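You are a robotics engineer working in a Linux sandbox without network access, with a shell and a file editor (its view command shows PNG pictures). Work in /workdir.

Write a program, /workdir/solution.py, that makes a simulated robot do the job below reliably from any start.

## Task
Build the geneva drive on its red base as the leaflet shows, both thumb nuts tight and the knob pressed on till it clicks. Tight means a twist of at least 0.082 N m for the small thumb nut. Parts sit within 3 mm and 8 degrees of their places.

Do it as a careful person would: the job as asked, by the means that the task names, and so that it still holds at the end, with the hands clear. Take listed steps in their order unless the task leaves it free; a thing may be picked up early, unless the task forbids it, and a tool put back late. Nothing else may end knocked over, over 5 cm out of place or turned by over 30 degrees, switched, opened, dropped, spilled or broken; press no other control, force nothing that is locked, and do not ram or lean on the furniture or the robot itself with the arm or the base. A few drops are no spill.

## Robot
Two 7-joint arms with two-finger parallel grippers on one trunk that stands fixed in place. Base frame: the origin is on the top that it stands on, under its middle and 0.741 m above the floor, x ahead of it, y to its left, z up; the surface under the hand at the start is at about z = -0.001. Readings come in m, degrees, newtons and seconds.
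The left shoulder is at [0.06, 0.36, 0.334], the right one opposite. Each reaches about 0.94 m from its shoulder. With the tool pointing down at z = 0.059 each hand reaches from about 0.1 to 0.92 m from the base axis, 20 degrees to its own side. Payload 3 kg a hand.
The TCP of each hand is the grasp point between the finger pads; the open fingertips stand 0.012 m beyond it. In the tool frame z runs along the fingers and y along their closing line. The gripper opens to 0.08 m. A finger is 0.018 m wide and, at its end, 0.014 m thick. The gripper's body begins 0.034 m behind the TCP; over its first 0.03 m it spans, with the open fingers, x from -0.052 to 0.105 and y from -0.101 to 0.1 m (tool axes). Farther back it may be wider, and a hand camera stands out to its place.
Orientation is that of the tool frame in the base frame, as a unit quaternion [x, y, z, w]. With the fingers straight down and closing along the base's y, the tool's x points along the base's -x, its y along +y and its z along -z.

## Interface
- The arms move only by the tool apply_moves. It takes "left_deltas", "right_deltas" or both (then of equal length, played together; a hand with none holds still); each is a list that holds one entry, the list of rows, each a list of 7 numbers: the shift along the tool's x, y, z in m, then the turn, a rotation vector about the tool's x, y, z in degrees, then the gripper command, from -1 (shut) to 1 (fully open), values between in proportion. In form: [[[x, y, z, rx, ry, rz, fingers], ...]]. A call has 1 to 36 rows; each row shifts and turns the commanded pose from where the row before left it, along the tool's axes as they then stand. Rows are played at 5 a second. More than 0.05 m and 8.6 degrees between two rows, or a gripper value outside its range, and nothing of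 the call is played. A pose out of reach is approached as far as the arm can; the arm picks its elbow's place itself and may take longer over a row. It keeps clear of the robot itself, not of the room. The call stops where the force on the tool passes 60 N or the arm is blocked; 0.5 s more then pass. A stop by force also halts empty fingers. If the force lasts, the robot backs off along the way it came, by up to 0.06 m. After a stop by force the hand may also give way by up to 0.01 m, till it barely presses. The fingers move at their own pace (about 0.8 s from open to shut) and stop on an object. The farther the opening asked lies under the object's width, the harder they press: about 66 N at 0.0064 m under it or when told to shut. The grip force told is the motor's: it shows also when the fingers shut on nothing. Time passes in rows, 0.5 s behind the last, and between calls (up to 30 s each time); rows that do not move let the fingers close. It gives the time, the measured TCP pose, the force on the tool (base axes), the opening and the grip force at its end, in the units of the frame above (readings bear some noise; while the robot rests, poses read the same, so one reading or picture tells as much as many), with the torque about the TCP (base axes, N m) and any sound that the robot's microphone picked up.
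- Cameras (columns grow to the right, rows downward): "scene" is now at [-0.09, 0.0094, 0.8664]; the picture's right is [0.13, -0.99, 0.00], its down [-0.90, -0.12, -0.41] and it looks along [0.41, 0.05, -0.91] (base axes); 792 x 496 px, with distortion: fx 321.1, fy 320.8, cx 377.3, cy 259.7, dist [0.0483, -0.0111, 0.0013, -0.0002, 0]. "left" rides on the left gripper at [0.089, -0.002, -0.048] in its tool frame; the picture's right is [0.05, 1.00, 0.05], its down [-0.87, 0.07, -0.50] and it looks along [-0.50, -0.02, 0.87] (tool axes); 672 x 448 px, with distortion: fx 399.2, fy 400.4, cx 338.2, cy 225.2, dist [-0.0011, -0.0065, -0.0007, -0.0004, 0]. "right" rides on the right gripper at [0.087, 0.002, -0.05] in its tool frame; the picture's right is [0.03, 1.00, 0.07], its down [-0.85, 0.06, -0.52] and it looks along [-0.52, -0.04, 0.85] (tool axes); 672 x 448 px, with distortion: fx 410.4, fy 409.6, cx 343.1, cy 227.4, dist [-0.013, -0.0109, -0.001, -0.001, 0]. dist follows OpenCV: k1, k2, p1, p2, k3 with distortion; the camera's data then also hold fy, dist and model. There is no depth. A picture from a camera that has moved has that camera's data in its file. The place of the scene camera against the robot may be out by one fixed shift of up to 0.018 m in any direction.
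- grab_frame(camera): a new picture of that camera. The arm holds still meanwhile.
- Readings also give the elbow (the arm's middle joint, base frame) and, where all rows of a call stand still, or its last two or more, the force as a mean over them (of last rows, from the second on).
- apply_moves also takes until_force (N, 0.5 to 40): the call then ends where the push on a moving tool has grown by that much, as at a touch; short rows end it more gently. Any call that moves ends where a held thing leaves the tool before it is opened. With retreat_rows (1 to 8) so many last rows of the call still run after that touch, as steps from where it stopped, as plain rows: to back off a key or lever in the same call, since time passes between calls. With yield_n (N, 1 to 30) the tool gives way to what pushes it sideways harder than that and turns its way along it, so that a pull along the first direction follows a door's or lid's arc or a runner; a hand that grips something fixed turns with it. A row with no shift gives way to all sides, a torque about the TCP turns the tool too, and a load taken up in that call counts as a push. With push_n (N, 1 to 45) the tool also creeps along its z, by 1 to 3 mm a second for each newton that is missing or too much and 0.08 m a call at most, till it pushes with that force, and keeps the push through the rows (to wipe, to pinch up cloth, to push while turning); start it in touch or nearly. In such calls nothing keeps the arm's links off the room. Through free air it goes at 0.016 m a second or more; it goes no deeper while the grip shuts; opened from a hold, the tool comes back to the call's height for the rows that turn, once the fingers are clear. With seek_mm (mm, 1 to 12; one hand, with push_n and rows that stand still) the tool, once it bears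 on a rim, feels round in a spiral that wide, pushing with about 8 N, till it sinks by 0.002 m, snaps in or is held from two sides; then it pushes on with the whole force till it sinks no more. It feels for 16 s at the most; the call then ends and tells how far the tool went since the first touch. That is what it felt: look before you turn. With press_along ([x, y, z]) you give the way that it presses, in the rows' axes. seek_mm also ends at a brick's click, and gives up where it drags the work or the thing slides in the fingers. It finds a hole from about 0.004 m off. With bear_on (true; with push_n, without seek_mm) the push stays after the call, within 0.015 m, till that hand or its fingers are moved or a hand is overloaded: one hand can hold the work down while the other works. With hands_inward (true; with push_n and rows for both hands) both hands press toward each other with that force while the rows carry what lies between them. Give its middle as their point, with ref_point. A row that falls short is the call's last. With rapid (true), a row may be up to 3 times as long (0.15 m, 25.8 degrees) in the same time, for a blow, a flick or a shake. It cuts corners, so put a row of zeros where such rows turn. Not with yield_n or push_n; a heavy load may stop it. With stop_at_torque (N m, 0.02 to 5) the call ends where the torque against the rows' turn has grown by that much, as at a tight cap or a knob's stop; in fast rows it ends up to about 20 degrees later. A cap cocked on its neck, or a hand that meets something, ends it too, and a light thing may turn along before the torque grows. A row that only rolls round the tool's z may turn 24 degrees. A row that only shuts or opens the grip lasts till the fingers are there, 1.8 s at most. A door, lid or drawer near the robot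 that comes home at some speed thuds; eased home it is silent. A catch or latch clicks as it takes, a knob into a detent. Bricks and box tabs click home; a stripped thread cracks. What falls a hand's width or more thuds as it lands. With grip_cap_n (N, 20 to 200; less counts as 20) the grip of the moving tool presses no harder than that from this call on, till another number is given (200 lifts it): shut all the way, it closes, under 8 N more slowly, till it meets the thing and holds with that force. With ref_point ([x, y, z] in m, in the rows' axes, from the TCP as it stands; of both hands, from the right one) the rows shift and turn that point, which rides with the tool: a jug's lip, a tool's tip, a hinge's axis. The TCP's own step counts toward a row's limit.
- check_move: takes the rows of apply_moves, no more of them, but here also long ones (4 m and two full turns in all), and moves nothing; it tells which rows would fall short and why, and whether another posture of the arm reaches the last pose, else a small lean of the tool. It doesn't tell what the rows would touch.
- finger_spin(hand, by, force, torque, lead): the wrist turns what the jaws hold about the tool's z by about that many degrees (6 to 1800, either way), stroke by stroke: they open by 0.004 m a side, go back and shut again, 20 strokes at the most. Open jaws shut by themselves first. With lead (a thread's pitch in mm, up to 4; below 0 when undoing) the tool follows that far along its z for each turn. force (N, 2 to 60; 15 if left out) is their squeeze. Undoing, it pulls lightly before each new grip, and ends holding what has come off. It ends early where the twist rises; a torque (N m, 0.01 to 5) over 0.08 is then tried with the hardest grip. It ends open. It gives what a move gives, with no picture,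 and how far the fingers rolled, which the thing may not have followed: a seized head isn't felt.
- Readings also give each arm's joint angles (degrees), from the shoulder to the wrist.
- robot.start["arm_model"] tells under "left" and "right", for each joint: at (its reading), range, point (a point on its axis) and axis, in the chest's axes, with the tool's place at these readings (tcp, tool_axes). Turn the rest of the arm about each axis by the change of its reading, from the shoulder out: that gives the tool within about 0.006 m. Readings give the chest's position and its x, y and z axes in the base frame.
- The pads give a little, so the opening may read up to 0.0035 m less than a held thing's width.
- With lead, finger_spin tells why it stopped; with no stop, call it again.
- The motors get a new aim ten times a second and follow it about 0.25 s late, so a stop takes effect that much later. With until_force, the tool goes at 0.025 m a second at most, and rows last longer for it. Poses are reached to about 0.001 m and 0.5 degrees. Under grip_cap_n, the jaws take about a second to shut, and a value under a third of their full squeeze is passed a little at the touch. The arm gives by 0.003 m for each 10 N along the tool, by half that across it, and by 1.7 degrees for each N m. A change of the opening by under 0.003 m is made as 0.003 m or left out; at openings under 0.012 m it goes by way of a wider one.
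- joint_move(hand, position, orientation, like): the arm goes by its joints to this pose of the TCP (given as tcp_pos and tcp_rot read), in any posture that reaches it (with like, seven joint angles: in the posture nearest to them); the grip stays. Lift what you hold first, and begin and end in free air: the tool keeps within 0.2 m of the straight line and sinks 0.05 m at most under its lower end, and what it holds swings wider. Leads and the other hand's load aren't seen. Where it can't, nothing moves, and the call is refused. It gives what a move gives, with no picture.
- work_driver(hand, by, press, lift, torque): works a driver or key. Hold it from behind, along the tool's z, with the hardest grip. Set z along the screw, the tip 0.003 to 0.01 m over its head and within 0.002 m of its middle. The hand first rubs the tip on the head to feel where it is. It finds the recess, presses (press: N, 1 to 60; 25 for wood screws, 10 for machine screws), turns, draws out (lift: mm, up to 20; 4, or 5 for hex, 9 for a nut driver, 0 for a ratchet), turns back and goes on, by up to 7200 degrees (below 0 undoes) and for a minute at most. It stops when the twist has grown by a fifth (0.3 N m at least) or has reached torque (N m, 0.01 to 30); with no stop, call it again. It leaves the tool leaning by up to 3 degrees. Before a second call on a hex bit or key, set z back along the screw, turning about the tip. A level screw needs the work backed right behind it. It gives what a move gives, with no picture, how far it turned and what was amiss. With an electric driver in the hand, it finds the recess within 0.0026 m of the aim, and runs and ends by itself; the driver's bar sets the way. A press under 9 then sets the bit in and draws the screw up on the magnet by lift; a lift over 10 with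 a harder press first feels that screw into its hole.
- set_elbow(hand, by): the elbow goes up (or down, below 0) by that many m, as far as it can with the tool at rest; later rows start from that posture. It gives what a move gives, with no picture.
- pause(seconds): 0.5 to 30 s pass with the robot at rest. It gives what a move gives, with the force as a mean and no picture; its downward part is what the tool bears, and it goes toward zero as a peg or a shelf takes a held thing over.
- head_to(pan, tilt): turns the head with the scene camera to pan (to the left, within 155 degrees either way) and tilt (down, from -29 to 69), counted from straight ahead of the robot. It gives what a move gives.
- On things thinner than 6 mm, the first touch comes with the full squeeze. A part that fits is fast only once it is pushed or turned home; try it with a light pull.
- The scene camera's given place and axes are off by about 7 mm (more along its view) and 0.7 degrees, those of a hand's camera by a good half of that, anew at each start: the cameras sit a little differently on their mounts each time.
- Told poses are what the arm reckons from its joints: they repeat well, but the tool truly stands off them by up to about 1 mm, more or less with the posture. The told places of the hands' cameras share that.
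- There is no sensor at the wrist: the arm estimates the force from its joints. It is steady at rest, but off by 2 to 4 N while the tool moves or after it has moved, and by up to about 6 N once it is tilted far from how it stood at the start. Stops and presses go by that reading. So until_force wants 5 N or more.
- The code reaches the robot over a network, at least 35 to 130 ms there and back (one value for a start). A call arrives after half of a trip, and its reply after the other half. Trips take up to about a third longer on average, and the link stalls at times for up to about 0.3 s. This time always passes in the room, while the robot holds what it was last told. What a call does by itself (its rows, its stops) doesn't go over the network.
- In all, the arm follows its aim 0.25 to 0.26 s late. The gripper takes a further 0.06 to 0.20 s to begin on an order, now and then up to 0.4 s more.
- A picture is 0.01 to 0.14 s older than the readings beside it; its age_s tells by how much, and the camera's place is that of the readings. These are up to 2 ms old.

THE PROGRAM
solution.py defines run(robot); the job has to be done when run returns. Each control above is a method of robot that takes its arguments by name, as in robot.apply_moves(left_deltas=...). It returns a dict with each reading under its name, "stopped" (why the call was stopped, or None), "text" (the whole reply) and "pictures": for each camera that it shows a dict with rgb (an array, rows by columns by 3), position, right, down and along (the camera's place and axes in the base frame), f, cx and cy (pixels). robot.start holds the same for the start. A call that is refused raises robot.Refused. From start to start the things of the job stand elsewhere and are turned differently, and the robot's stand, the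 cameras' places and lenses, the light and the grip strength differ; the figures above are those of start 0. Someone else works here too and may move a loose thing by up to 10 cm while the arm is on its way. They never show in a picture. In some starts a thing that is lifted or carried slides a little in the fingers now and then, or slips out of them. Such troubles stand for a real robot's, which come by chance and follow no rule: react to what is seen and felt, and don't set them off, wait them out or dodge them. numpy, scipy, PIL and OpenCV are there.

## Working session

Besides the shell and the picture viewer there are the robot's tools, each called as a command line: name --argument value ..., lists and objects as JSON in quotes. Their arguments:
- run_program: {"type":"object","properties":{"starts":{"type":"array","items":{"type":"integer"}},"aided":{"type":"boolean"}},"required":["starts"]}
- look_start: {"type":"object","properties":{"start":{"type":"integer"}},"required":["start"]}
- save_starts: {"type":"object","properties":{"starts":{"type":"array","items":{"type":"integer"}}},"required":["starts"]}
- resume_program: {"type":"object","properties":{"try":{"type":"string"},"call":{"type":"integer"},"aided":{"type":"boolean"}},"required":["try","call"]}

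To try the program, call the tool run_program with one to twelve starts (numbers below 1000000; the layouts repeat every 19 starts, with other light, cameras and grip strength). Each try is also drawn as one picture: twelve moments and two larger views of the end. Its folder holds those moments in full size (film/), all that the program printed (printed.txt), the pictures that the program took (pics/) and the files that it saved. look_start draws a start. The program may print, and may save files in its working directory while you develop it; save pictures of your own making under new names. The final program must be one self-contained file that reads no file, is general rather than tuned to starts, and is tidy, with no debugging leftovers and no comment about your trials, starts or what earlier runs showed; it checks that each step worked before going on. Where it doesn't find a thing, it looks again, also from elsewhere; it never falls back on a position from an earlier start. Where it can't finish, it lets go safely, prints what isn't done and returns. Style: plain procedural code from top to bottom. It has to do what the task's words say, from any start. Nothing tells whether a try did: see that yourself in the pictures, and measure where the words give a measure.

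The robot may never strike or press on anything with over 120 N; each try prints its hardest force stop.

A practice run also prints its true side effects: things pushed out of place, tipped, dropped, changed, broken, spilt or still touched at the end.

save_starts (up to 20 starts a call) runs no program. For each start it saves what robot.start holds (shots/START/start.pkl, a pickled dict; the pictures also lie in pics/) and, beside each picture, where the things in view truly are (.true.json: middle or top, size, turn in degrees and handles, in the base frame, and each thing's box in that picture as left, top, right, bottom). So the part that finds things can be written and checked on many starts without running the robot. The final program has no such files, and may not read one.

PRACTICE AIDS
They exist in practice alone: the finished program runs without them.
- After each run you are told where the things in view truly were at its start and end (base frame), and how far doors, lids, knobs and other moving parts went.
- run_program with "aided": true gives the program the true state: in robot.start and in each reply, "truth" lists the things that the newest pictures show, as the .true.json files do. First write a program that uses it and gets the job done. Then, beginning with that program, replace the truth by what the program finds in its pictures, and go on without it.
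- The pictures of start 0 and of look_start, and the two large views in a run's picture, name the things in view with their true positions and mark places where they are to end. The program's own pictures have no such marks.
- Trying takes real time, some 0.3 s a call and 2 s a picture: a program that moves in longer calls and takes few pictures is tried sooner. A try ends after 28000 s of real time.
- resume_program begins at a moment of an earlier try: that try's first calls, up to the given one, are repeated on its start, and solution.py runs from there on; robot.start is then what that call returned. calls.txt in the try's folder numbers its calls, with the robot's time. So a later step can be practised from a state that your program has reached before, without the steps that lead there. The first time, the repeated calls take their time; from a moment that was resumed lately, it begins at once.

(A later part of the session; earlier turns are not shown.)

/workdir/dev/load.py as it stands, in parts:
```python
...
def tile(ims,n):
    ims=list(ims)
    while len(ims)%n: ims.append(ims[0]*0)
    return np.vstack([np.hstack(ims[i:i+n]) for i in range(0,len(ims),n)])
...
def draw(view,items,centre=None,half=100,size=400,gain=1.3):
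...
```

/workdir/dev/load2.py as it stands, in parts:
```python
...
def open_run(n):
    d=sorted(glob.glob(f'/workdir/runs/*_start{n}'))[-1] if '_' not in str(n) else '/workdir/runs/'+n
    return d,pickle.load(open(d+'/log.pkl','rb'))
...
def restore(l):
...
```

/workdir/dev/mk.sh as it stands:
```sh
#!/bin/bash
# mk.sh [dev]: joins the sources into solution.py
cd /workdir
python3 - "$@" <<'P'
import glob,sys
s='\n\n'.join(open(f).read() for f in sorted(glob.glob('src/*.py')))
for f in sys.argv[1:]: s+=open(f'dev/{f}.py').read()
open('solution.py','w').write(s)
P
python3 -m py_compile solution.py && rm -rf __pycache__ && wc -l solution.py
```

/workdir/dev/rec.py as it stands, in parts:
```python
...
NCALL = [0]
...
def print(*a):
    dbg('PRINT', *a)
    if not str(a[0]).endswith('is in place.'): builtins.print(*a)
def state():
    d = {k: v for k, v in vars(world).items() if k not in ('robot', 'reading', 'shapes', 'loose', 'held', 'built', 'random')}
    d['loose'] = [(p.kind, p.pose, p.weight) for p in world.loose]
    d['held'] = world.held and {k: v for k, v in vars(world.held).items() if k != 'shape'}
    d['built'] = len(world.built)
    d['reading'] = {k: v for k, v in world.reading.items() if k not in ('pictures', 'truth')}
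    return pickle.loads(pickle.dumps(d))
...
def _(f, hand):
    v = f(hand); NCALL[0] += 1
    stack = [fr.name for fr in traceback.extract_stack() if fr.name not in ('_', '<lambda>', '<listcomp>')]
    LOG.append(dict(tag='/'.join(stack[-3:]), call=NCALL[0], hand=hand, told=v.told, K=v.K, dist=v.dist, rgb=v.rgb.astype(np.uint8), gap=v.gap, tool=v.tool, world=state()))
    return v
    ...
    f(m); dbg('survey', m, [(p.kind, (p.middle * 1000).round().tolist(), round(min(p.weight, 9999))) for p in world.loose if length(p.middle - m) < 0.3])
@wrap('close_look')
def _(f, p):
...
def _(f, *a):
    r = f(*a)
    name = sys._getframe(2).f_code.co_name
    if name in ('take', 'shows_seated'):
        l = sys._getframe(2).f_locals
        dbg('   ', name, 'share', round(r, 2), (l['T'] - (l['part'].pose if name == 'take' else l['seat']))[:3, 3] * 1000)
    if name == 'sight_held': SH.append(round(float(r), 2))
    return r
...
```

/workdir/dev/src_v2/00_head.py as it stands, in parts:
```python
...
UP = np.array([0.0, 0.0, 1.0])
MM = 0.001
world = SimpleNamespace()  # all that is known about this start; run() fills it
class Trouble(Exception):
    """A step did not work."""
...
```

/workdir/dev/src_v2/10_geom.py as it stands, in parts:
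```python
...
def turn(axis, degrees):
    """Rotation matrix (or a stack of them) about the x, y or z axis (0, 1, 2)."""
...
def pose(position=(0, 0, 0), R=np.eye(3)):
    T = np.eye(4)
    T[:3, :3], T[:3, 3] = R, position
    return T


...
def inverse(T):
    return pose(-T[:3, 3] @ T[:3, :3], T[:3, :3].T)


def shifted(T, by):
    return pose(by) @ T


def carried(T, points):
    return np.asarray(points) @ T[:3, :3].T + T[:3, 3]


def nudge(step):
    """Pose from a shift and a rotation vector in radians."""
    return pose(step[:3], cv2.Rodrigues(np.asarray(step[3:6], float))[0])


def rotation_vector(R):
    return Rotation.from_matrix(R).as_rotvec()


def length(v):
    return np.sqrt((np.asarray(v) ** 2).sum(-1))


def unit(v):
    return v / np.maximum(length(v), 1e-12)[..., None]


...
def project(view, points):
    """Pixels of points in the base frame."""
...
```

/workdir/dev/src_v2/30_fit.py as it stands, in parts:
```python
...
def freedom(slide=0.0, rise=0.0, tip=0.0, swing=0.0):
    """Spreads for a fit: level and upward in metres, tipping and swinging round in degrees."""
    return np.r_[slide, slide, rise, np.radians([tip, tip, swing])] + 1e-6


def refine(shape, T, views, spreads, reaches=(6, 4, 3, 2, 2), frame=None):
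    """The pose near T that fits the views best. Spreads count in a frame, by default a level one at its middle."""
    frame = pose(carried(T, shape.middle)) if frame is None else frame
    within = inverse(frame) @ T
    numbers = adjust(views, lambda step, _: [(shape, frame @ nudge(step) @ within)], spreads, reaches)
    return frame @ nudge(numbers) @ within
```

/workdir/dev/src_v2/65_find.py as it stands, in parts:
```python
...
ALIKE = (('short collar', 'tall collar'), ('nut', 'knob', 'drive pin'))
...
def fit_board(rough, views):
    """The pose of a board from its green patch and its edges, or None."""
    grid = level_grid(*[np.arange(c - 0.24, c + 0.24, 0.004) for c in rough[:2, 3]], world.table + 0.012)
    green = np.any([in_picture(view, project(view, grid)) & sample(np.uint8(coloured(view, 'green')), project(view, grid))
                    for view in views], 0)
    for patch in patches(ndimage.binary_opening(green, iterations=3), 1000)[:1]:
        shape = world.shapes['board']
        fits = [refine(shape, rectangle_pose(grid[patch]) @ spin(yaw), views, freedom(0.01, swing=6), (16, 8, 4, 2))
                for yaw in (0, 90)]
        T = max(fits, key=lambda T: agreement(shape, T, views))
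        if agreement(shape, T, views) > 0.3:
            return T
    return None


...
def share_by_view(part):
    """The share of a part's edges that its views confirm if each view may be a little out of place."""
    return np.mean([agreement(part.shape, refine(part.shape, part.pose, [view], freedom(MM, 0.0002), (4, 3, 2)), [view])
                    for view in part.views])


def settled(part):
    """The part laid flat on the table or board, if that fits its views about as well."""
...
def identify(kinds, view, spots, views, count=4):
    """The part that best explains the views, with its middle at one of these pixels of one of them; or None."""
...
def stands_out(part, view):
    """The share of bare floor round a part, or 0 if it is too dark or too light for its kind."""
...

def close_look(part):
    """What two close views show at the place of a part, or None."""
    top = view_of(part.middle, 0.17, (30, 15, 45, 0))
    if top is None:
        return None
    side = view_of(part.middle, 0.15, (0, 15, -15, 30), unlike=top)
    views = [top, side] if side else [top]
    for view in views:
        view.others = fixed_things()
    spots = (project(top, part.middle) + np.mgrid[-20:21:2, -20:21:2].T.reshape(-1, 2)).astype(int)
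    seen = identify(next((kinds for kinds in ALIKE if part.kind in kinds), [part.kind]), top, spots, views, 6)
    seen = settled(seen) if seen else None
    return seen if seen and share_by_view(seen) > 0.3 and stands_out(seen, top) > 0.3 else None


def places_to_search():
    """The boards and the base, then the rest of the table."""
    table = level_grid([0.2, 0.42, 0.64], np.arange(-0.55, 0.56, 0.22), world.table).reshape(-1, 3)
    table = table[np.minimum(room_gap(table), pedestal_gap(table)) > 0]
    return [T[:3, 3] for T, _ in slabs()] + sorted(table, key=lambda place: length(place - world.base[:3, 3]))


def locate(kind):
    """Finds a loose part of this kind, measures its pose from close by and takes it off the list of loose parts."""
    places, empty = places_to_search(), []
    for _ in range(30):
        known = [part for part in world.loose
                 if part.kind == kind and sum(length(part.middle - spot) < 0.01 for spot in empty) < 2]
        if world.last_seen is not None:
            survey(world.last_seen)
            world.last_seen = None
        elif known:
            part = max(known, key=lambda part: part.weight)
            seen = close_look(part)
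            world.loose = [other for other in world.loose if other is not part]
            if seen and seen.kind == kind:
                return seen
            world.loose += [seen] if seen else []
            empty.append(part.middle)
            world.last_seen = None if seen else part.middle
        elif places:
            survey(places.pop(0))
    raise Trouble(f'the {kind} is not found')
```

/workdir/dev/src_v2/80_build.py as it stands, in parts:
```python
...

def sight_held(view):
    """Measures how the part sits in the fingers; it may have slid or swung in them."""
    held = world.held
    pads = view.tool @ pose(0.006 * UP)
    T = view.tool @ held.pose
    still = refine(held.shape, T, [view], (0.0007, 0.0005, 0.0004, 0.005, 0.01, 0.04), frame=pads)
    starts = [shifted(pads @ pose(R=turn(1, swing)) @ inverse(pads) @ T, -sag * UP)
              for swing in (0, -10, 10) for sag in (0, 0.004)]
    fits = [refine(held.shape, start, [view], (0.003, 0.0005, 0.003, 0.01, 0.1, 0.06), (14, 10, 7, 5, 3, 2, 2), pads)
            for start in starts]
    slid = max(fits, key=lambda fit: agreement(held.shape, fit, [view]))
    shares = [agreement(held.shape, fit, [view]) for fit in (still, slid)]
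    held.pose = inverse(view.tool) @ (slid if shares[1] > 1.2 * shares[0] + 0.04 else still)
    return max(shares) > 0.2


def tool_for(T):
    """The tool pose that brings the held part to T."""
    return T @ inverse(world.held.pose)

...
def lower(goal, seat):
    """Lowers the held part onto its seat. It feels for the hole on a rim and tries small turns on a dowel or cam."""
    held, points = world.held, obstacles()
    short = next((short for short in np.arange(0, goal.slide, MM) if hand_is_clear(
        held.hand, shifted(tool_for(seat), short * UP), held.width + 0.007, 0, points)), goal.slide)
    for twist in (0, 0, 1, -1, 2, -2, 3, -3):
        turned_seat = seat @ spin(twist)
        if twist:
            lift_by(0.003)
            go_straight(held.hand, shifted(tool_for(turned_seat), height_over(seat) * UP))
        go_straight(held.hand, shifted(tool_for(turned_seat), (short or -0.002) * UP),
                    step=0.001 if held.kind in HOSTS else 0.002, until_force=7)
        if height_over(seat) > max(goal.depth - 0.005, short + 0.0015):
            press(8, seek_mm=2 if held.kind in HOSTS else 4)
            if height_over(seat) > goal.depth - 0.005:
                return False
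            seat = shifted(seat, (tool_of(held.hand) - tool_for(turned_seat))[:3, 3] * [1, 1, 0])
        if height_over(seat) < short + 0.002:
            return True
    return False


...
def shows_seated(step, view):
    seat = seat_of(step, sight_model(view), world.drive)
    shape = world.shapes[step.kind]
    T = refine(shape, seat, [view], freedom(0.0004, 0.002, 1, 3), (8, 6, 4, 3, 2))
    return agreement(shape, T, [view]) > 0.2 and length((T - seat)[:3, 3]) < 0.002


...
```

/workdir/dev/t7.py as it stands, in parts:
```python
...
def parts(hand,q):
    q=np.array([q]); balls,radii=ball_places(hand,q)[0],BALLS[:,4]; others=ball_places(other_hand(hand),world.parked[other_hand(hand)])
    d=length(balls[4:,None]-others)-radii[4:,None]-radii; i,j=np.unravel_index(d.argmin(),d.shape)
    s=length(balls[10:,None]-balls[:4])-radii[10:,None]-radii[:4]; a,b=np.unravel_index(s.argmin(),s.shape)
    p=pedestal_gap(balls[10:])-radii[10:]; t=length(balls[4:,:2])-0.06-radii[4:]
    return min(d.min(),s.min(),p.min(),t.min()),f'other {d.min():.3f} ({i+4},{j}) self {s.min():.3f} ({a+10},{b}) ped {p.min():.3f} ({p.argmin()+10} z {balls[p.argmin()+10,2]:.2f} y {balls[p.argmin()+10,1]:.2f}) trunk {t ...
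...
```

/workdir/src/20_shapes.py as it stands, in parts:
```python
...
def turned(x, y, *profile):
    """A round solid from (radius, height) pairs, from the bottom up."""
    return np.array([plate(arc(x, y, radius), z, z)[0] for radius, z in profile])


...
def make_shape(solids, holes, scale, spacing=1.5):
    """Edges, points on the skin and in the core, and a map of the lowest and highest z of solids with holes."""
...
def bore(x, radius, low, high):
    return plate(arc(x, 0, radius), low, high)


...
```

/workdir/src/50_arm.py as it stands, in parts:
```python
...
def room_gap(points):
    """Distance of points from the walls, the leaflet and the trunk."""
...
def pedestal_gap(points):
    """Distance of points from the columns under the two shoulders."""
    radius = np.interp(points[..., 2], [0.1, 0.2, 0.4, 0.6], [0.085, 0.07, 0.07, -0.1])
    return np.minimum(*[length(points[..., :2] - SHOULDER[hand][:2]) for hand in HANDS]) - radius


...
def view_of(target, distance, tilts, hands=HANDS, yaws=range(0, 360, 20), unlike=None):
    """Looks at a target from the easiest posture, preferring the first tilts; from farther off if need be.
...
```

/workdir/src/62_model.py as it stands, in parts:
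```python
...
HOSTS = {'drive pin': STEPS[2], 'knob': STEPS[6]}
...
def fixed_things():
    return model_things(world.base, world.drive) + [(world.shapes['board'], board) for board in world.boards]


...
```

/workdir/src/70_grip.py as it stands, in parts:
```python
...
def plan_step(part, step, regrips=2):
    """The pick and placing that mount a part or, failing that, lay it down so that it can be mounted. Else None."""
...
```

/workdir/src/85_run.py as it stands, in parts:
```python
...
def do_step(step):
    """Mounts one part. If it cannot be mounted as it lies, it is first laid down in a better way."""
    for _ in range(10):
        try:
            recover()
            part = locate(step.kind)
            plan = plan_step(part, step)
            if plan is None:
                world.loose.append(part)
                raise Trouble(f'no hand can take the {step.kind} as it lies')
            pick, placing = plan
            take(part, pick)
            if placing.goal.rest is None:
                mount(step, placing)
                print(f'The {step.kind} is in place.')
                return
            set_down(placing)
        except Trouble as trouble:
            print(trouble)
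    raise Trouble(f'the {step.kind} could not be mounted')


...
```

```bash
cd /workdir && cat > dev/sub.py <<'P'
def sub(f,a,b):
    s=open('/workdir/src/'+f).read(); assert s.count(a)==1,(f,s.count(a),a); open('/workdir/src/'+f,'w').write(s.replace(a,b))
def fn(f,name,new):
    import re
    s=open('/workdir/src/'+f).read()
    m=re.search(r'^def '+name+r'\(.*?(?=\n\n\n|\n*\Z)',s,re.S|re.M); assert m,(f,name)
    open('/workdir/src/'+f,'w').write(s[:m.start()]+new.strip('\n')+s[m.end():])
P
python3 - <<'P'
exec(open('dev/sub.py').read())
fn('65_find.py','close_look','''
def close_look(part):
    """What two close views show at the place of a part, or None."""
    top = view_of(part.middle, 0.17, (30, 15, 45, 0))
    side = top and view_of(part.middle, 0.15, (0, 15, -15, 30, 45), unlike=top)
    if not side:
        return None
    top.others = side.others = fixed_things()
    spots = (project(top, part.middle) + np.mgrid[-20:21:2, -20:21:2].T.reshape(-1, 2)).astype(int)
    seen = identify(next((kinds for kinds in ALIKE if part.kind in kinds), [part.kind]), top, spots, [top, side], 6)
    seen = seen and settled(seen)
    return seen if seen and share_by_view(seen) > 0.3 and stands_out(seen, top) > 0.3 else None
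''')
sub('65_find.py',"table = table[np.minimum(room_gap(table), pedestal_gap(table)) > 0]","table = table[(room_gap(table) > 0.05) & (pedestal_gap(table) > 0)]")
sub('65_find.py','''takes it off the list of loose parts."""''','''takes it off the list of loose parts.

    Gives None if there is none anywhere on the table.
    """''')
sub('65_find.py',"    raise Trouble(f'the {kind} is not found')","    return None")
sub('85_run.py',"""            plan = plan_step(part, step)
""","""            if part is None:
                print(f'the {step.kind} is not found')
                break
            plan = plan_step(part, step)
""")
fn('80_build.py','sight_held','''
def sight_held(view):
    """Measures how the part sits in the fingers; it may have slid down or swung in them."""
    held = world.held
    level = unit(np.cross(view.tool[:3, 1], UP))
    pads = pose(carried(view.tool, 0.006 * UP), np.stack([level, view.tool[:3, 1], np.cross(level, view.tool[:3, 1])], 1))
    T = view.tool @ held.pose
    still = refine(held.shape, T, [view], (0.0007, 0.0005, 0.0004, 0.005, 0.01, 0.04), frame=pads)
    lever = abs(carried(inverse(pads) @ T, held.shape.middle)[0])
    sway = min(1 + 2000 * lever, 10)
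    starts = [shifted(pads @ pose(R=turn(1, swing)) @ inverse(pads) @ T, -sag * UP)
              for swing in (0, -sway, sway) for sag in (0, 0.004)]
    spreads = (0.001, 0.0005, 0.003, 0.01, 0.01 * sway, 0.06)
    fits = [refine(held.shape, start, [view], spreads, (14, 10, 7, 5, 3, 2, 2), pads) for start in starts]
    slid = max(fits, key=lambda fit: agreement(held.shape, fit, [view]))
    shares = [agreement(held.shape, fit, [view]) for fit in (still, slid)]
    held.pose = inverse(view.tool) @ (slid if shares[1] > 1.2 * shares[0] + 0.04 else still)
    return max(shares) > 0.2
''')
sub('80_build.py',"    for twist in (0, 0, 1, -1, 2, -2, 3, -3):\n","    for twist, force in ((0, 7), (0, 15), (1, 11), (-1, 11), (2, 11), (-2, 11), (3, 11), (-3, 11)):\n")
sub('80_build.py',"step=0.001 if held.kind in HOSTS else 0.002, until_force=7)","step=0.001 if held.kind in HOSTS else 0.002, until_force=force)")
sub('80_build.py',"length((T - seat)[:3, 3]) < 0.002","length((T - seat)[:3, 3]) < 0.0028")
s=open('dev/rec.py').read()
s=s.replace("""    v = f(hand); NCALL[0] += 1
""","""    robot = world.robot; got = []
    world.robot = SimpleNamespace(grab_frame=lambda **k: (got.append(robot.grab_frame(**k)), got[0])[1])
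    try: v = f(hand)
    finally: world.robot = robot
    NCALL[0] += 1; v.truth = got[0].get('truth')
""").replace("world=state()))","world=state(), truth=v.truth))")
open('dev/rec.py','w').write(s)
P
python3 - <<'P'
import pickle,glob
L=pickle.load(open('/workdir/runs/013_start39/log.pkl','rb'))
for l in L:
    if l.get('truth'): print(str(l['truth'])[:900]); break
P
cat > dev/t16.py <<'P'
exec(open('/workdir/dev/load2.py').read())
for n in sys.argv[1:]:
    d,L=open_run(n)
    for i,l in enumerate(L):
        if l['world']['held']:
            v=restore(l); H=world.held.pose; P=pose(0.006*UP); S=[]
            ag=agreement
            def agreement(*a): r=ag(*a); S.append(round(float(r),2)); return r
            sight_held(v); agreement=ag
            D=inverse(P)@world.held.pose@inverse(H)@P
            print(n,i,l['hand'][0],world.held.kind,S[-2:],(D[:3,3]*1000).round(1),np.degrees(rotation_vector(D[:3,:3])).round(1))
P
python3 dev/t16.py 72 59 66
```

```text
[{'name': 'model base', 'centre': [0.358, 0.011, 0.032], 'size': [0.213, 0.128, 0.083], 'yaw': -93.0, 'tilt': 0, 'foot_top_z': [-0.009, 0.074]}, {'name': 'short collar', 'centre': [0.252, 0.249, 0.01], 'size': [0.026, 0.026, 0.013], 'yaw': -133.0, 'tilt': 0, 'foot_top_z': [0.004, 0.016]}, {'name': 'tall collar', 'centre': [0.174, 0.226, 0.016], 'size': [0.023, 0.023, 0.025], 'yaw': -81.0, 'tilt': 0, 'foot_top_z': [0.004, 0.028]}, {'name': 'drive arm', 'centre': [0.385, 0.181, 0.025], 'size': [0.091, 0.027, 0.043], 'yaw': -153.0, 'tilt': 0, 'foot_top_z': [0.004, 0.046]}, {'name': 'drive pin', 'centre': [0.208, 0.175, 0.009], 'size': [0.011, 0.011, 0.027], 'yaw': -2.0, 'tilt': 0, 'foot_top_z': [-0.004, 0.023]}, {'name': 'lock cam', 'centre': [0.202, 0.339, 0.015], 'size': [0.067, 0.078, 0.023], 'yaw': -160.0, 'tilt':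 0, 'foot_top_z': [0.004, 0.027]}, {'name': 'star wheel', 'centre': [0.288
72 21 r short collar [0.59, 0.59] [-0.7  0.1 -0.4] [ 0.   0.1 -0.1]
72 26 l tall collar [0.7, 0.7] [-0.5  0.5 -0.3] [ 0.   0.1 -0.1]
72 31 l drive arm [0.75, 0.75] [-0.4  0.5 -0.3] [ 0.1 -0.2  0.3]
72 36 r drive pin [0.27, 0.37] [-0.5  0.1 -0.3] [ 0.   0.1 -0. ]
72 41 l lock cam [0.71, 0.71] [-0.2  0.5 -0.3] [-0.   0.1  0.4]
72 53 l star wheel [0.78, 0.78] [0.1 0.5 0.2] [ 0.  -0.   0.1]
72 54 l star wheel [0.76, 0.77] [-0.1  0.  -0.1] [-0.   2.  -0.9]
72 59 l crank [0.69, 0.69] [-0.3  0.4 -0. ] [ 0.2 -0.3  0.9]
72 64 r nut [0.38, 0.45] [-0.4  0.1 -0.1] [-0.  -0.1 -0.2]
72 65 r nut [0.4, 0.46] [-0.2 -0.  -0.1] [-0.  -0.  -0.1]
72 69 l nut [0.35, 0.36] [-0.4  0.4 -0.1] [ 0.   0.  -0.1]
72 74 l nut [0.57, 0.56] [-0.3  0.5 -0.2] [-0.   0.3 -0.2]
72 78 l nut [0.32, 0.33] [-0.6  0.5 -0.1] [-0.  -0.3 -0.1]
72 83 l knob [0.59, 0.64] [ 0.6  0.3 -0.2] [-0.4  0.3 -0.5]
59 21 r short collar [0.71, 0.73] [-1.   0.6  0.3] [0.  0.6 0.1]
59 26 l tall collar [0.52, 0.64] [0.  0.2 0.2] [ 0.  -0.3 -0. ]
59 31 l drive arm [0.77, 0.78] [0.2 0.1 0.1] [-0.1 -0.1  0.3]
59 36 l drive pin [0.71, 0.72] [-0.  -0.   0.1] [0.  0.1 0. ]
66 21 r short collar [0.45, 0.57] [-0.6  0.5  0.2] [-0.1  0.8  0.1]
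66 26 r tall collar [0.58, 0.69] [0.2 0.3 0.3] [-0.1  0.1  0.2]
66 31 r drive arm [0.74, 0.75] [-0.3  0.2 -0.1] [-0.  -0.1 -0.4]
66 36 r drive pin [0.65, 0.65] [0.1 0.2 0. ] [ 0.   0.1 -0. ]
```

```bash
cd /workdir && cat > dev/v4.py <<'P'
exec(open('/workdir/dev/load2.py').read())
d,L=open_run(72); ims=[]
for i,D in ((36,[-1.23,.14,1.05,0,6.36,0]),(64,[-2.86,.11,2.06,0,4.6,0])):
    v=restore(L[i]); T0=v.tool@world.held.pose; sh=world.held.shape; P=pose(0.006*UP)
    T1=v.tool@P@nudge(np.r_[np.array(D[:3])*MM,np.radians(D[3:])])@inverse(P)@world.held.pose
    c=carried(T0,sh.middle)
    ims+=[draw(v,it,c,70,420,1.5) for it in ([],[(sh,T0)],[(sh,T1)])]
cv2.imwrite('dev/a.png',tile(ims,3))
P
python3 dev/v4.py; grep -A4 "held" runs/014_start59/debug.txt | tail -6 | cut -c1-150;  grep -A4 "held" runs/014_start66/debug.txt | tail -6 | cut -c1-150
```

```text
--
[137 t200 v36]     held [0.71, 0.71] [-0.02 -0.03  0.05] [0.01 0.12 0.01] gap 8.6
[137 t200 v36]     model 0.82 1856 [0.36 0.18 0.1 ] [0.03 0.   0.03] drive 0.2
[138 t201 v36]     lower to [385.85  69.17  43.32]
[139 t204 v36]     lowered True [-0.15 -0.37 -2.72]
[142 t207 v37]     model 0.65 1733 [ 0.09  0.18 -0.05] [ 0.01 -0.02  0.01] drive 0.5
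--
[131 t213 v36]     held [0.65, 0.66] [0.15 0.2  0.01] [ 0.01  0.09 -0.01] gap 9.5
[131 t213 v36]     model 0.7 2179 [ 0.34 -0.61 -0.1 ] [-0.08 -0.01 -0.07] drive 0.0
[132 t216 v36]     lower to [325.62 -59.9   53.22]
[133 t220 v36]     lowered True [-0.12  0.3  -1.92]
[136 t223 v37]     model 0.65 2104 [0.33 0.19 0.18] [-0.05 -0.08 -0.  ] drive -0.9
```

View /workdir/dev/a.png

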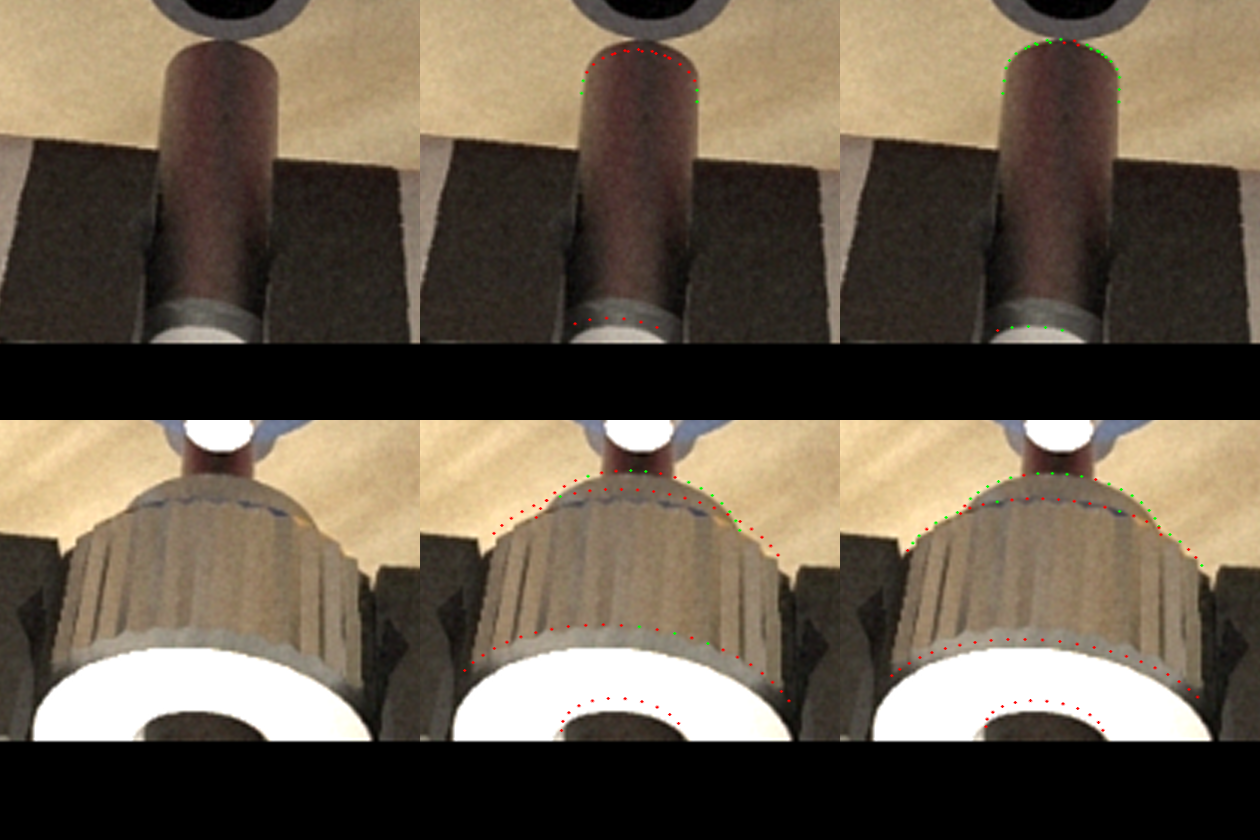

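```bash
cd /workdir && cat > dev/t17.py <<'P'
exec(open('/workdir/dev/load2.py').read())
d,L=open_run(72)
cands={'plain':([bore(0,8.7,0,5.1),bore(0,12.75,5.1,16)],[bore(0,4.4,0,16)])}
for R,c,hr,h,b in ((12.8,.8,4.1,16,5),(12.9,1,4.1,16,5),(12.9,1,4.3,16,5),(12.9,1,4.1,16,5.5),(12.9,1,4.1,16.5,5.5),(12.9,1,4.1,16,6)):
    cands[R,c,hr,h,b]=([bore(0,8.6,0,b),turned(0,0,(R-c,b),(R,b+c),(R,h-c),(R-c,h))],[bore(0,hr,0,h)])
    cands[R,c,hr,h,b,'top']=([bore(0,8.6,0,b),turned(0,0,(R-c,b),(R,b+c*1.15),(R,h-c*1.15),(R-c,h))],[bore(0,hr,0,h)])
for k,dr in cands.items():
    out=[]
    for i in (64,65,69,74,78):
        v=restore(L[i]); sh=make_shape(*dr,world.scale,1.2); T=v.tool@world.held.pose
        T1=refine(sh,T,[v],(0.0007,0.0005,0.0004,0.005,0.01,0.04),frame=v.tool@pose(0.006*UP)); out.append(agreement(sh,T1,[v]))
    for i,m in ((62,[391.83,-357.4,13.49]),(67,[338.53,-193.8,13.53]),(72,[199.1,-284.98,13.51]),(76,[339.22,-191.17,13.44])):
        vs=[restore(L[i-1]),restore(L[i])]; T=pose(np.array(m)*MM-sh.middle)
        out.append(np.mean([agreement(sh,refine(sh,T,[v],freedom(MM,0.0005)),[v]) for v in vs]))
    print(k,np.round(out,2))
P
python3 dev/t17.py
```

```text
plain [0.38 0.4  0.35 0.57 0.31 0.57 0.57 0.52 0.67]
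(12.8, 0.8, 4.1, 16, 5) [0.33 0.39 0.29 0.5  0.26 0.51 0.53 0.48 0.57]
(12.8, 0.8, 4.1, 16, 5, 'top') [0.36 0.43 0.37 0.67 0.3  0.51 0.52 0.45 0.54]
(12.9, 1, 4.1, 16, 5) [0.31 0.43 0.27 0.53 0.24 0.46 0.48 0.45 0.52]
(12.9, 1, 4.1, 16, 5, 'top') [0.38 0.44 0.34 0.66 0.29 0.45 0.47 0.42 0.5 ]
(12.9, 1, 4.3, 16, 5) [0.41 0.41 0.26 0.53 0.23 0.48 0.49 0.46 0.54]
(12.9, 1, 4.3, 16, 5, 'top') [0.47 0.42 0.34 0.66 0.29 0.46 0.48 0.43 0.51]
(12.9, 1, 4.1, 16, 5.5) [0.25 0.4  0.23 0.31 0.18 0.44 0.47 0.43 0.51]
(12.9, 1, 4.1, 16, 5.5, 'top') [0.3  0.42 0.27 0.59 0.2  0.43 0.45 0.4  0.48]
(12.9, 1, 4.1, 16.5, 5.5) [0.41 0.41 0.26 0.33 0.34 0.46 0.47 0.44 0.53]
(12.9, 1, 4.1, 16.5, 5.5, 'top') [0.52 0.43 0.34 0.58 0.32 0.45 0.47 0.42 0.5 ]
(12.9, 1, 4.1, 16, 6) [0.2  0.41 0.18 0.34 0.18 0.43 0.46 0.42 0.5 ]
(12.9, 1, 4.1, 16, 6, 'top') [0.28 0.43 0.21 0.5  0.2  0.42 0.44 0.38 0.47]
```

```bash
cd /workdir && sed -i 's/    return max(shares) > 0.2/    return max(shares) > 0.15/' src/80_build.py && dev/mk.sh rec
```

```text
1918 solution.py
```

run_program --starts '[76,77,78,79,80,81,82,83,84,85]' --aided true

```text
start 76: the program ran to its end; ended at 976 s after 411 calls; force stops 0; side effects: none; picture: runs/015_start76/film.png
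truly, at the start (base frame, m): model base middle [0.27, 0.07, 0.039], turned -123.0 degrees; short collar middle [0.249, 0.401, 0.018], turned 180.0 degrees; tall collar middle [0.388, 0.424, 0.023], turned 64.0 degrees; drive arm middle [0.435, 0.403, 0.032], turned -82.0 degrees; drive pin middle [0.278, 0.475, 0.012], turned -114.0 degrees; lock cam middle [0.345, 0.235, 0.02], turned -67.0 degrees; star wheel middle [0.223, -0.088, 0.022], turned 3.0 degrees; blue crank middle [0.317, -0.162, 0.022], turned 92.0 degrees; small thumb nut middle [0.116, -0.136, 0.02], turned -13.0 degrees; small thumb nut middle [0.108, -0.204, 0.02], turned 107.0 degrees; crank knob middle [0.275, -0.312, 0.021], turned -47.0 degrees; geneva drive leaflet middle [0.524, -0.039, 0.132], turned -103.0 degrees; cam board middle [0.356, 0.352, 0.006], turned -78.0 degrees
truly, at the end (base frame, m): model base middle [0.268, 0.073, 0.039], turned -122.0 degrees; tall collar middle [0.25, 0.044, 0.025], turned 3.0 degrees; drive arm middle [0.298, 0.096, 0.046], turned -33.0 degrees; drive pin middle [0.328, 0.076, 0.041], turned 179.0 degrees; lock cam middle [0.282, 0.106, 0.047], turned -33.0 degrees; star wheel middle [0.25, 0.044, 0.047], turned 58.0 degrees; blue crank middle [0.27, 0.114, 0.068], turned -34.0 degrees; small thumb nut middle [0.25, 0.044, 0.067], turned 91.0 degrees; small thumb nut middle [0.286, 0.103, 0.078], turned 175.0 degrees; crank knob middle [0.25, 0.127, 0.083], turned 71.0 degrees
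the short collar is no longer where it was
the right arm was stopped: stopped (right hand): the arm was blocked (forearm on something outside); the commanded pose is now the measured one
the nut does not find its post
The geneva drive is built.

start 77: the program ran to its end; ended at 815 s after 351 calls; force stops 0; side effects: none; picture: runs/015_start77/film.png
truly, at the start (base frame, m): model base middle [0.358, 0.011, 0.032], turned -93.0 degrees; short collar middle [0.252, 0.249, 0.01], turned -133.0 degrees; tall collar middle [0.174, 0.226, 0.016], turned -81.0 degrees; drive arm middle [0.385, 0.181, 0.025], turned -153.0 degrees; drive pin middle [0.208, 0.175, 0.009], turned -2.0 degrees; lock cam middle [0.202, 0.339, 0.015], turned -160.0 degrees; star wheel middle [0.288, -0.213, 0.014], turned 98.0 degrees; blue crank middle [0.419, -0.226, 0.014], turned 171.0 degrees; small thumb nut middle [0.422, -0.275, 0.013], turned -167.0 degrees; small thumb nut middle [0.411, -0.179, 0.013], turned 35.0 degrees; crank knob middle [0.501, -0.303, 0.013], turned -154.0 degrees; geneva drive leaflet middle [0.597, 0.045, 0.123], turned -74.0 degrees; star board middle [0.385, -0.281, -0.003], turned -66.0 degrees; cam board middle [0.273, 0.257, -0.003], turned -78.0 degrees
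truly, at the end (base frame, m): model base middle [0.358, 0.011, 0.032], turned -93.0 degrees; drive arm middle [0.374, 0.047, 0.04], turned -4.0 degrees; drive pin middle [0.411, 0.044, 0.034], turned -26.0 degrees; lock cam middle [0.354, 0.048, 0.041], turned -5.0 degrees; star wheel middle [0.356, -0.025, 0.041], turned 87.0 degrees; blue crank middle [0.338, 0.049, 0.063], turned -5.0 degrees; small thumb nut middle [0.36, 0.048, 0.073], turned 49.0 degrees; small thumb nut middle [0.356, -0.025, 0.061], turned -96.0 degrees; crank knob middle [0.314, 0.051, 0.078], turned 67.0 degrees
the fingers do not get round the lock cam
The geneva drive is built.

start 78: the program ran to its end; ended at 868 s after 354 calls; force stops 0; side effects: none; picture: runs/015_start78/film.png
truly, at the start (base frame, m): model base middle [0.351, 0.02, 0.03], turned -71.0 degrees; short collar middle [0.335, 0.258, 0.009], turned -49.0 degrees; tall collar middle [0.464, 0.377, 0.014], turned 96.0 degrees; drive arm middle [0.434, 0.225, 0.023], turned -62.0 degrees; drive pin middle [0.354, 0.205, 0.003], turned -174.0 degrees; lock cam middle [0.549, 0.356, 0.014], turned -102.0 degrees; star wheel middle [0.2, -0.244, 0.013], turned -109.0 degrees; blue crank middle [0.351, -0.225, 0.013], turned 92.0 degrees; small thumb nut middle [0.292, -0.266, 0.011], turned 152.0 degrees; small thumb nut middle [0.232, -0.142, 0.011], turned 29.0 degrees; crank knob middle [0.368, -0.328, 0.012], turned 0.0 degrees; geneva drive leaflet middle [0.562, -0.094, 0.123], turned -103.0 degrees; star board middle [0.28, -0.248, -0.003], turned -107.0 degrees; cam board middle [0.415, 0.306, -0.003], turned -111.0 degrees
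truly, at the end (base frame, m): model base middle [0.35, 0.026, 0.03], turned -71.0 degrees; drive arm middle [0.351, 0.063, 0.037], turned 19.0 degrees; drive pin middle [0.385, 0.075, 0.032], turned -173.0 degrees; lock cam middle [0.333, 0.057, 0.038], turned 19.0 degrees; star wheel middle [0.361, -0.007, 0.038], turned -71.0 degrees; blue crank middle [0.319, 0.052, 0.059], turned 20.0 degrees; small thumb nut middle [0.361, -0.007, 0.057], turned 28.0 degrees; small thumb nut middle [0.338, 0.059, 0.069], turned 111.0 degrees; crank knob middle [0.298, 0.043, 0.074], turned 44.0 degrees
the star wheel slipped out of the fingers
The geneva drive is built.

start 79: the program ran to its end; ended at 888 s after 360 calls; force stops 0; side effects: none; picture: runs/015_start79/film.png
truly, at the start (base frame, m): model base middle [0.33, -0.011, 0.035], turned -173.0 degrees; short collar middle [0.38, 0.4, 0.014], turned 34.0 degrees; tall collar middle [0.338, 0.406, 0.019], turned -1.0 degrees; drive arm middle [0.249, 0.321, 0.028], turned -175.0 degrees; drive pin middle [0.386, 0.197, 0.009], turned 164.0 degrees; lock cam middle [0.248, 0.2, 0.018], turned -157.0 degrees; star wheel middle [0.267, -0.133, 0.017], turned -173.0 degrees; blue crank middle [0.257, -0.297, 0.018], turned 89.0 degrees; small thumb nut middle [0.451, -0.297, 0.008], turned -162.0 degrees; small thumb nut middle [0.365, -0.249, 0.017], turned -103.0 degrees; crank knob middle [0.273, -0.205, 0.017], turned 149.0 degrees; geneva drive leaflet middle [0.595, -0.014, 0.129], turned -88.0 degrees; cam board middle [0.326, 0.317, 0.002], turned -82.0 degrees; star board middle [0.327, -0.241, 0.002], turned -93.0 degrees
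truly, at the end (base frame, m): model base middle [0.328, -0.01, 0.035], turned -173.0 degrees; tall collar middle [0.295, -0.015, 0.021], turned -60.0 degrees; drive arm middle [0.364, -0.019, 0.042], turned -81.0 degrees; drive pin middle [0.369, -0.053, 0.036], turned 127.0 degrees; lock cam middle [0.361, -0.001, 0.043], turned -82.0 degrees; star wheel middle [0.295, -0.015, 0.043], turned -173.0 degrees; blue crank middle [0.359, 0.013, 0.063], turned -81.0 degrees; small thumb nut middle [0.295, -0.015, 0.061], turned 149.0 degrees; small thumb nut middle [0.362, -0.006, 0.072], turned -28.0 degrees; crank knob middle [0.355, 0.035, 0.077], turned 83.0 degrees
The geneva drive is built.

start 80: the program did not end by itself; ended at 141 s after 90 calls; force stops 0; side effects: none; picture: runs/015_start80/film.png
truly, at the start (base frame, m): model base middle [0.286, 0.069, 0.03], turned -134.0 degrees; short collar middle [0.181, 0.298, 0.011], turned 12.0 degrees; tall collar middle [0.175, 0.231, 0.004], turned -102.0 degrees; drive arm middle [0.32, 0.245, 0.024], turned 129.0 degrees; drive pin middle [0.264, 0.192, 0.005], turned 91.0 degrees; lock cam middle [0.252, 0.412, 0.014], turned 50.0 degrees; star wheel middle [0.296, -0.166, 0.014], turned 125.0 degrees; blue crank middle [0.482, -0.169, 0.014], turned 91.0 degrees; small thumb nut middle [0.285, -0.264, 0.004], turned -146.0 degrees; small thumb nut middle [0.442, -0.258, 0.013], turned 170.0 degrees; crank knob middle [0.384, -0.264, 0.014], turned 15.0 degrees; geneva drive leaflet middle [0.534, 0.204, 0.126], turned -76.0 degrees; star board middle [0.4, -0.224, -0.001], turned -79.0 degrees
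truly, at the end (base frame, m): model base middle [0.286, 0.069, 0.03], turned -134.0 degrees; short collar middle [0.181, 0.298, 0.011], turned 12.0 degrees; tall collar middle [0.175, 0.231, 0.004], turned -102.0 degrees; drive arm middle [0.32, 0.245, 0.024], turned 129.0 degrees; drive pin middle [0.264, 0.192, 0.005], turned 91.0 degrees; lock cam middle [0.252, 0.412, 0.014], turned 50.0 degrees; star wheel middle [0.296, -0.166, 0.014], turned 125.0 degrees; blue crank middle [0.482, -0.169, 0.014], turned 91.0 degrees; small thumb nut middle [0.285, -0.264, 0.004], turned -146.0 degrees; small thumb nut middle [0.442, -0.258, 0.013], turned 170.0 degrees; crank knob middle [0.384, -0.264, 0.014], turned 15.0 degrees; star board middle [0.4, -0.224, -0.001], turned -79.0 degrees; geneva drive leaflet middle [0.534, 0.204, 0.126], turned -76.0 degrees
the fingers do not get round the short collar

start 81: the program ran to its end; ended at 884 s after 370 calls; force stops 0; side effects: none; picture: runs/015_start81/film.png
truly, at the start (base frame, m): model base middle [0.247, -0.02, 0.041], turned 30.0 degrees; short collar middle [0.212, 0.187, 0.018], turned -39.0 degrees; tall collar middle [0.397, -0.192, 0.024], turned -142.0 degrees; drive arm middle [0.373, -0.298, 0.033], turned 59.0 degrees; drive pin middle [0.416, -0.417, 0.025], turned -137.0 degrees; lock cam middle [0.504, -0.304, 0.024], turned -13.0 degrees; star wheel middle [0.085, 0.179, 0.022], turned 61.0 degrees; blue crank middle [0.208, 0.269, 0.022], turned -145.0 degrees; small thumb nut middle [0.155, 0.116, 0.021], turned -63.0 degrees; small thumb nut middle [0.362, -0.232, 0.021], turned -43.0 degrees; crank knob middle [0.39, -0.434, 0.022], turned 46.0 degrees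; geneva drive leaflet middle [0.477, 0.166, 0.131], turned -59.0 degrees; cam board middle [0.437, -0.29, 0.005], turned -59.0 degrees
truly, at the end (base frame, m): model base middle [0.247, -0.021, 0.041], turned 30.0 degrees; short collar middle [0.215, -0.039, 0.02], turned -44.0 degrees; tall collar middle [0.279, -0.002, 0.026], turned -137.0 degrees; drive arm middle [0.208, -0.027, 0.048], turned 121.0 degrees; drive pin middle [0.189, 0.005, 0.042], turned -143.0 degrees; lock cam middle [0.218, -0.044, 0.049], turned 119.0 degrees; star wheel middle [0.278, -0.002, 0.049], turned 120.0 degrees; blue crank middle [0.226, -0.057, 0.071], turned 120.0 degrees; small thumb nut middle [0.279, -0.002, 0.07], turned 82.0 degrees; small thumb nut middle [0.215, -0.039, 0.082], turned 150.0 degrees; crank knob middle [0.239, -0.078, 0.087], turned -48.0 degrees
the short collar is no longer where it was
The geneva drive is built.

start 82: the program ran to its end; ended at 903 s after 367 calls; force stops 0; side effects: none; picture: runs/015_start82/film.png
truly, at the start (base frame, m): model base middle [0.339, 0.085, 0.036], turned 8.0 degrees; short collar middle [0.328, -0.261, 0.014], turned 45.0 degrees; tall collar middle [0.29, 0.329, 0.02], turned 158.0 degrees; drive arm middle [0.421, 0.282, 0.029], turned 130.0 degrees; drive pin middle [0.303, 0.173, 0.009], turned -76.0 degrees; lock cam middle [0.327, 0.39, 0.019], turned 130.0 degrees; star wheel middle [0.425, -0.331, 0.018], turned 32.0 degrees; blue crank middle [0.39, -0.197, 0.018], turned -33.0 degrees; small thumb nut middle [0.411, 0.207, 0.017], turned 30.0 degrees; small thumb nut middle [0.206, -0.371, 0.017], turned -29.0 degrees; crank knob middle [0.416, -0.236, 0.018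], turned 96.0 degrees; geneva drive leaflet middle [0.577, 0.047, 0.129], turned -87.0 degrees; star board middle [0.32, -0.285, 0.002], turned -96.0 degrees; cam board middle [0.318, 0.295, 0.002], turned -90.0 degrees
truly, at the end (base frame, m): model base middle [0.338, 0.086, 0.036], turned 8.0 degrees; drive arm middle [0.302, 0.094, 0.043], turned 98.0 degrees; drive pin middle [0.297, 0.13, 0.037], turned -97.0 degrees; lock cam middle [0.304, 0.075, 0.044], turned 98.0 degrees; star wheel middle [0.372, 0.091, 0.044], turned 99.0 degrees; blue crank middle [0.306, 0.061, 0.065], turned 97.0 degrees; small thumb nut middle [0.372, 0.091, 0.063], turned 40.0 degrees; small thumb nut middle [0.303, 0.081, 0.075], turned 44.0 degrees; crank knob middle [0.309, 0.038, 0.08], turned -27.0 degrees
joint_move was refused: it found no way there; nothing moved
joint_move was refused: it found no way there; nothing moved
joint_move was refused: it found no way there; nothing moved
the right arm does not get there
joint_move was refused: it found no way there; nothing moved
The geneva drive is built.

start 83: the program ran to its end; ended at 1127 s after 515 calls; force stops 0; side effects: none; picture: runs/015_start83/film.png
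truly, at the start (base frame, m): model base middle [0.313, 0.089, 0.036], turned 81.0 degrees; short collar middle [0.293, 0.448, 0.009], turned -1.0 degrees; tall collar middle [0.225, 0.319, 0.009], turned 150.0 degrees; drive arm middle [0.287, 0.259, 0.029], turned -136.0 degrees; drive pin middle [0.452, 0.23, 0.01], turned 146.0 degrees; lock cam middle [0.454, 0.382, 0.02], turned 27.0 degrees; star wheel middle [0.231, -0.203, 0.019], turned -62.0 degrees; blue crank middle [0.415, -0.156, 0.019], turned 111.0 degrees; small thumb nut middle [0.431, -0.289, 0.018], turned 109.0 degrees; small thumb nut middle [0.313, -0.26, 0.018], turned -106.0 degrees; crank knob middle [0.225, -0.297, 0.007], turned -107.0 degrees; geneva drive leaflet middle [0.59, 0.013, 0.13], turned -85.0 degrees; cam board middle [0.353, 0.339, 0.004], turned -89.0 degrees; star board middle [0.345, -0.239, 0.004], turned -67.0 degrees
truly, at the end (base frame, m): model base middle [0.312, 0.09, 0.036], turned 81.0 degrees; drive arm middle [0.294, 0.059, 0.043], turned 172.0 degrees; drive pin middle [0.26, 0.064, 0.038], turned 119.0 degrees; lock cam middle [0.312, 0.056, 0.044], turned 171.0 degrees; star wheel middle [0.317, 0.123, 0.044], turned -9.0 degrees; blue crank middle [0.326, 0.054, 0.064], turned 171.0 degrees; small thumb nut middle [0.307, 0.057, 0.074], turned 29.0 degrees; small thumb nut middle [0.317, 0.123, 0.063], turned -175.0 degrees; crank knob middle [0.225, -0.297, 0.007], turned -107.0 degrees
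the tall collar is no longer where it was
joint_move was refused: it found no way there; nothing moved
joint_move was refused: it found no way there; nothing moved
joint_move was refused: it found no way there; nothing moved
joint_move was refused: it found no way there; nothing moved
no hand can take the knob as it lies
no hand can take the knob as it lies
no hand can take the knob as it lies
no hand can take the knob as it lies
no hand can take the knob as it lies
no hand can take the knob as it lies
no hand can take the knob as it lies
no hand can take the knob as it lies
no hand can take the knob as it lies
no hand can take the knob as it lies
Stopped: the knob could not be mounted. Not mounted: knob

start 84: the program ran to its end; ended at 931 s after 393 calls; force stops 0; side effects: none; picture: runs/015_start84/film.png
truly, at the start (base frame, m): model base middle [0.281, -0.081, 0.033], turned 24.0 degrees; short collar middle [0.252, 0.209, 0.014], turned 48.0 degrees; tall collar middle [0.222, 0.315, 0.008], turned 21.0 degrees; drive arm middle [0.329, 0.113, 0.015], turned -168.0 degrees; drive pin middle [0.366, 0.335, 0.008], turned -16.0 degrees; lock cam middle [0.38, 0.204, 0.018], turned 37.0 degrees; star wheel middle [0.27, -0.236, 0.017], turned -131.0 degrees; blue crank middle [0.4, -0.279, 0.017], turned 141.0 degrees; small thumb nut middle [0.345, -0.408, 0.016], turned -137.0 degrees; small thumb nut middle [0.404, -0.403, 0.016], turned 13.0 degrees; crank knob middle [0.364, -0.214, 0.005], turned -176.0 degrees; geneva drive leaflet middle [0.607, -0.071, 0.129], turned -84.0 degrees; star board middle [0.369, -0.321, 0.002], turned -89.0 degrees; cam board middle [0.304, 0.22, 0.002], turned -84.0 degrees
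truly, at the end (base frame, m): model base middle [0.277, -0.087, 0.033], turned 24.0 degrees; tall collar middle [0.306, -0.074, 0.021], turned 102.0 degrees; drive arm middle [0.243, -0.088, 0.04], turned 112.0 degrees; drive pin middle [0.231, -0.058, 0.034], turned -103.0 degrees; lock cam middle [0.25, -0.105, 0.04], turned 114.0 degrees; star wheel middle [0.306, -0.074, 0.04], turned -156.0 degrees; blue crank middle [0.255, -0.117, 0.06], turned 113.0 degrees; small thumb nut middle [0.306, -0.074, 0.058], turned 90.0 degrees; small thumb nut middle [0.248, -0.1, 0.069], turned 169.0 degrees; crank knob middle [0.263, -0.136, 0.073], turned -102.0 degrees
the short collar is no longer where it was
joint_move was refused: it found no way there; nothing moved
joint_move was refused: it found no way there; nothing moved
joint_move was refused: it found no way there; nothing moved
The geneva drive is built.

start 85: the program ran to its end; ended at 891 s after 372 calls; force stops 0; side effects: none; picture: runs/015_start85/film.png
truly, at the start (base frame, m): model base middle [0.288, -0.009, 0.04], turned -180.0 degrees; short collar middle [0.388, 0.308, 0.017], turned 62.0 degrees; tall collar middle [0.227, 0.301, 0.023], turned 145.0 degrees; drive arm middle [0.317, 0.16, 0.032], turned 112.0 degrees; drive pin middle [0.262, 0.138, 0.024], turned 121.0 degrees; lock cam middle [0.393, 0.232, 0.023], turned -94.0 degrees; star wheel middle [0.288, -0.285, 0.022], turned 80.0 degrees; blue crank middle [0.357, -0.356, 0.022], turned 82.0 degrees; small thumb nut middle [0.466, -0.209, 0.02], turned 173.0 degrees; small thumb nut middle [0.385, -0.223, 0.02], turned 171.0 degrees; crank knob middle [0.502, -0.254, 0.007], turned 29.0 degrees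; geneva drive leaflet middle [0.605, 0.04, 0.131], turned -82.0 degrees; star board middle [0.378, -0.318, 0.005], turned -79.0 degrees; cam board middle [0.31, 0.236, 0.005], turned -83.0 degrees
truly, at the end (base frame, m): model base middle [0.287, -0.007, 0.04], turned -180.0 degrees; drive arm middle [0.323, -0.021, 0.047], turned -89.0 degrees; drive pin middle [0.324, -0.058, 0.041], turned 99.0 degrees; lock cam middle [0.323, -0.001, 0.048], turned -90.0 degrees; star wheel middle [0.251, -0.007, 0.048], turned 90.0 degrees; blue crank middle [0.323, 0.015, 0.071], turned -89.0 degrees; small thumb nut middle [0.25, -0.007, 0.069], turned 147.0 degrees; small thumb nut middle [0.323, -0.007, 0.081], turned 175.0 degrees; crank knob middle [0.502, -0.254, 0.007], turned 29.0 degrees
no hand can take the knob as it lies
no hand can take the knob as it lies
no hand can take the knob as it lies
no hand can take the knob as it lies
no hand can take the knob as it lies
no hand can take the knob as it lies
no hand can take the knob as it lies
no hand can take the knob as it lies
no hand can take the knob as it lies
no hand can take the knob as it lies
Stopped: the knob could not be mounted. Not mounted: knob
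```

```bash
cd /workdir; ls runs/015_start80; cat runs/015_start80/printed.txt; cut -c1-330 runs/015_start80/debug.txt; tail -4 runs/015_start80/calls.txt | cut -c1-200; grep -h END runs/015*/debug.txt
```

```text
calls.txt
debug.txt
film
film.png
pics
printed.txt
solution.py
the fingers do not get round the short collar
[35 t50 v9] base [286.1   69.23  -6.57] -133.0 scale 0.9549 {'left': array([-0.05,  0.14], dtype=float32), 'right': array([-0.01,  0.07], dtype=float32)}
[43 t59 v13] survey [ 0.4  -0.23 -0.01] [('crank', [482.0, -168.0, 14.0], 323), ('star wheel', [296.0, -167.0, 14.0], 680), ('knob', [384.0, -264.0, 13.0], 71), ('nut', [443.0, -257.0, 12.0], 199), ('nut', [286.0, -265.0, 3.0], 101)]
[54 t82 v17] survey [ 0.28  0.31 -0.01] [('lock cam', [253.0, 413.0, 14.0], 448), ('tall collar', [177.0, 231.0, 3.0], 245), ('short collar', [182.0, 298.0, 10.0], 143), ('drive arm', [321.0, 246.0, 24.0], 490), ('nut', [404.0, 381.0, 5.0], 28), ('drive pin', [266.0, 193.0, 4.0], 76)]
[60 t98 v19] close short collar ('short collar', array([181.52, 297.49,  10.52]), 'lean', 0, 'share', 0.74, 0.74, 2)
[60 t98 v19] take short collar right tilt -15 w 22.7 cost 3.9 [ 43.  46.  36. 104. -19.  34. -63.]
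[64 t105 v20]     take share 0.69 [ 0.25  0.02 -0.02]
[66 t108 v20] PRINT the fingers do not get round the short collar
[79 t124 v24] survey [0.18 0.3  0.01] [('drive arm', [321.0, 246.0, 24.0], 490), ('nut', [404.0, 381.0, 5.0], 28), ('lock cam', [252.0, 413.0, 13.0], 708), ('tall collar', [177.0, 231.0, 3.0], 244), ('drive pin', [265.0, 194.0, 4.0], 69)]
87 138.5 s joint_move
88 138.7 s grab_frame
89 141.1 s joint_move
90 141.2 s grab_frame
[410 t976 v83] END cpu 45.671033109
[350 t815 v75] END cpu 44.760317166
[353 t868 v82] END cpu 45.786429139
[359 t888 v75] END cpu 40.252957702
[369 t884 v79] END cpu 43.236105039
[366 t903 v76] END cpu 42.891043962
[514 t1127 v145] END cpu 118.186659032
[392 t931 v86] END cpu 53.838587842
[371 t891 v86] END cpu 46.185284158
```

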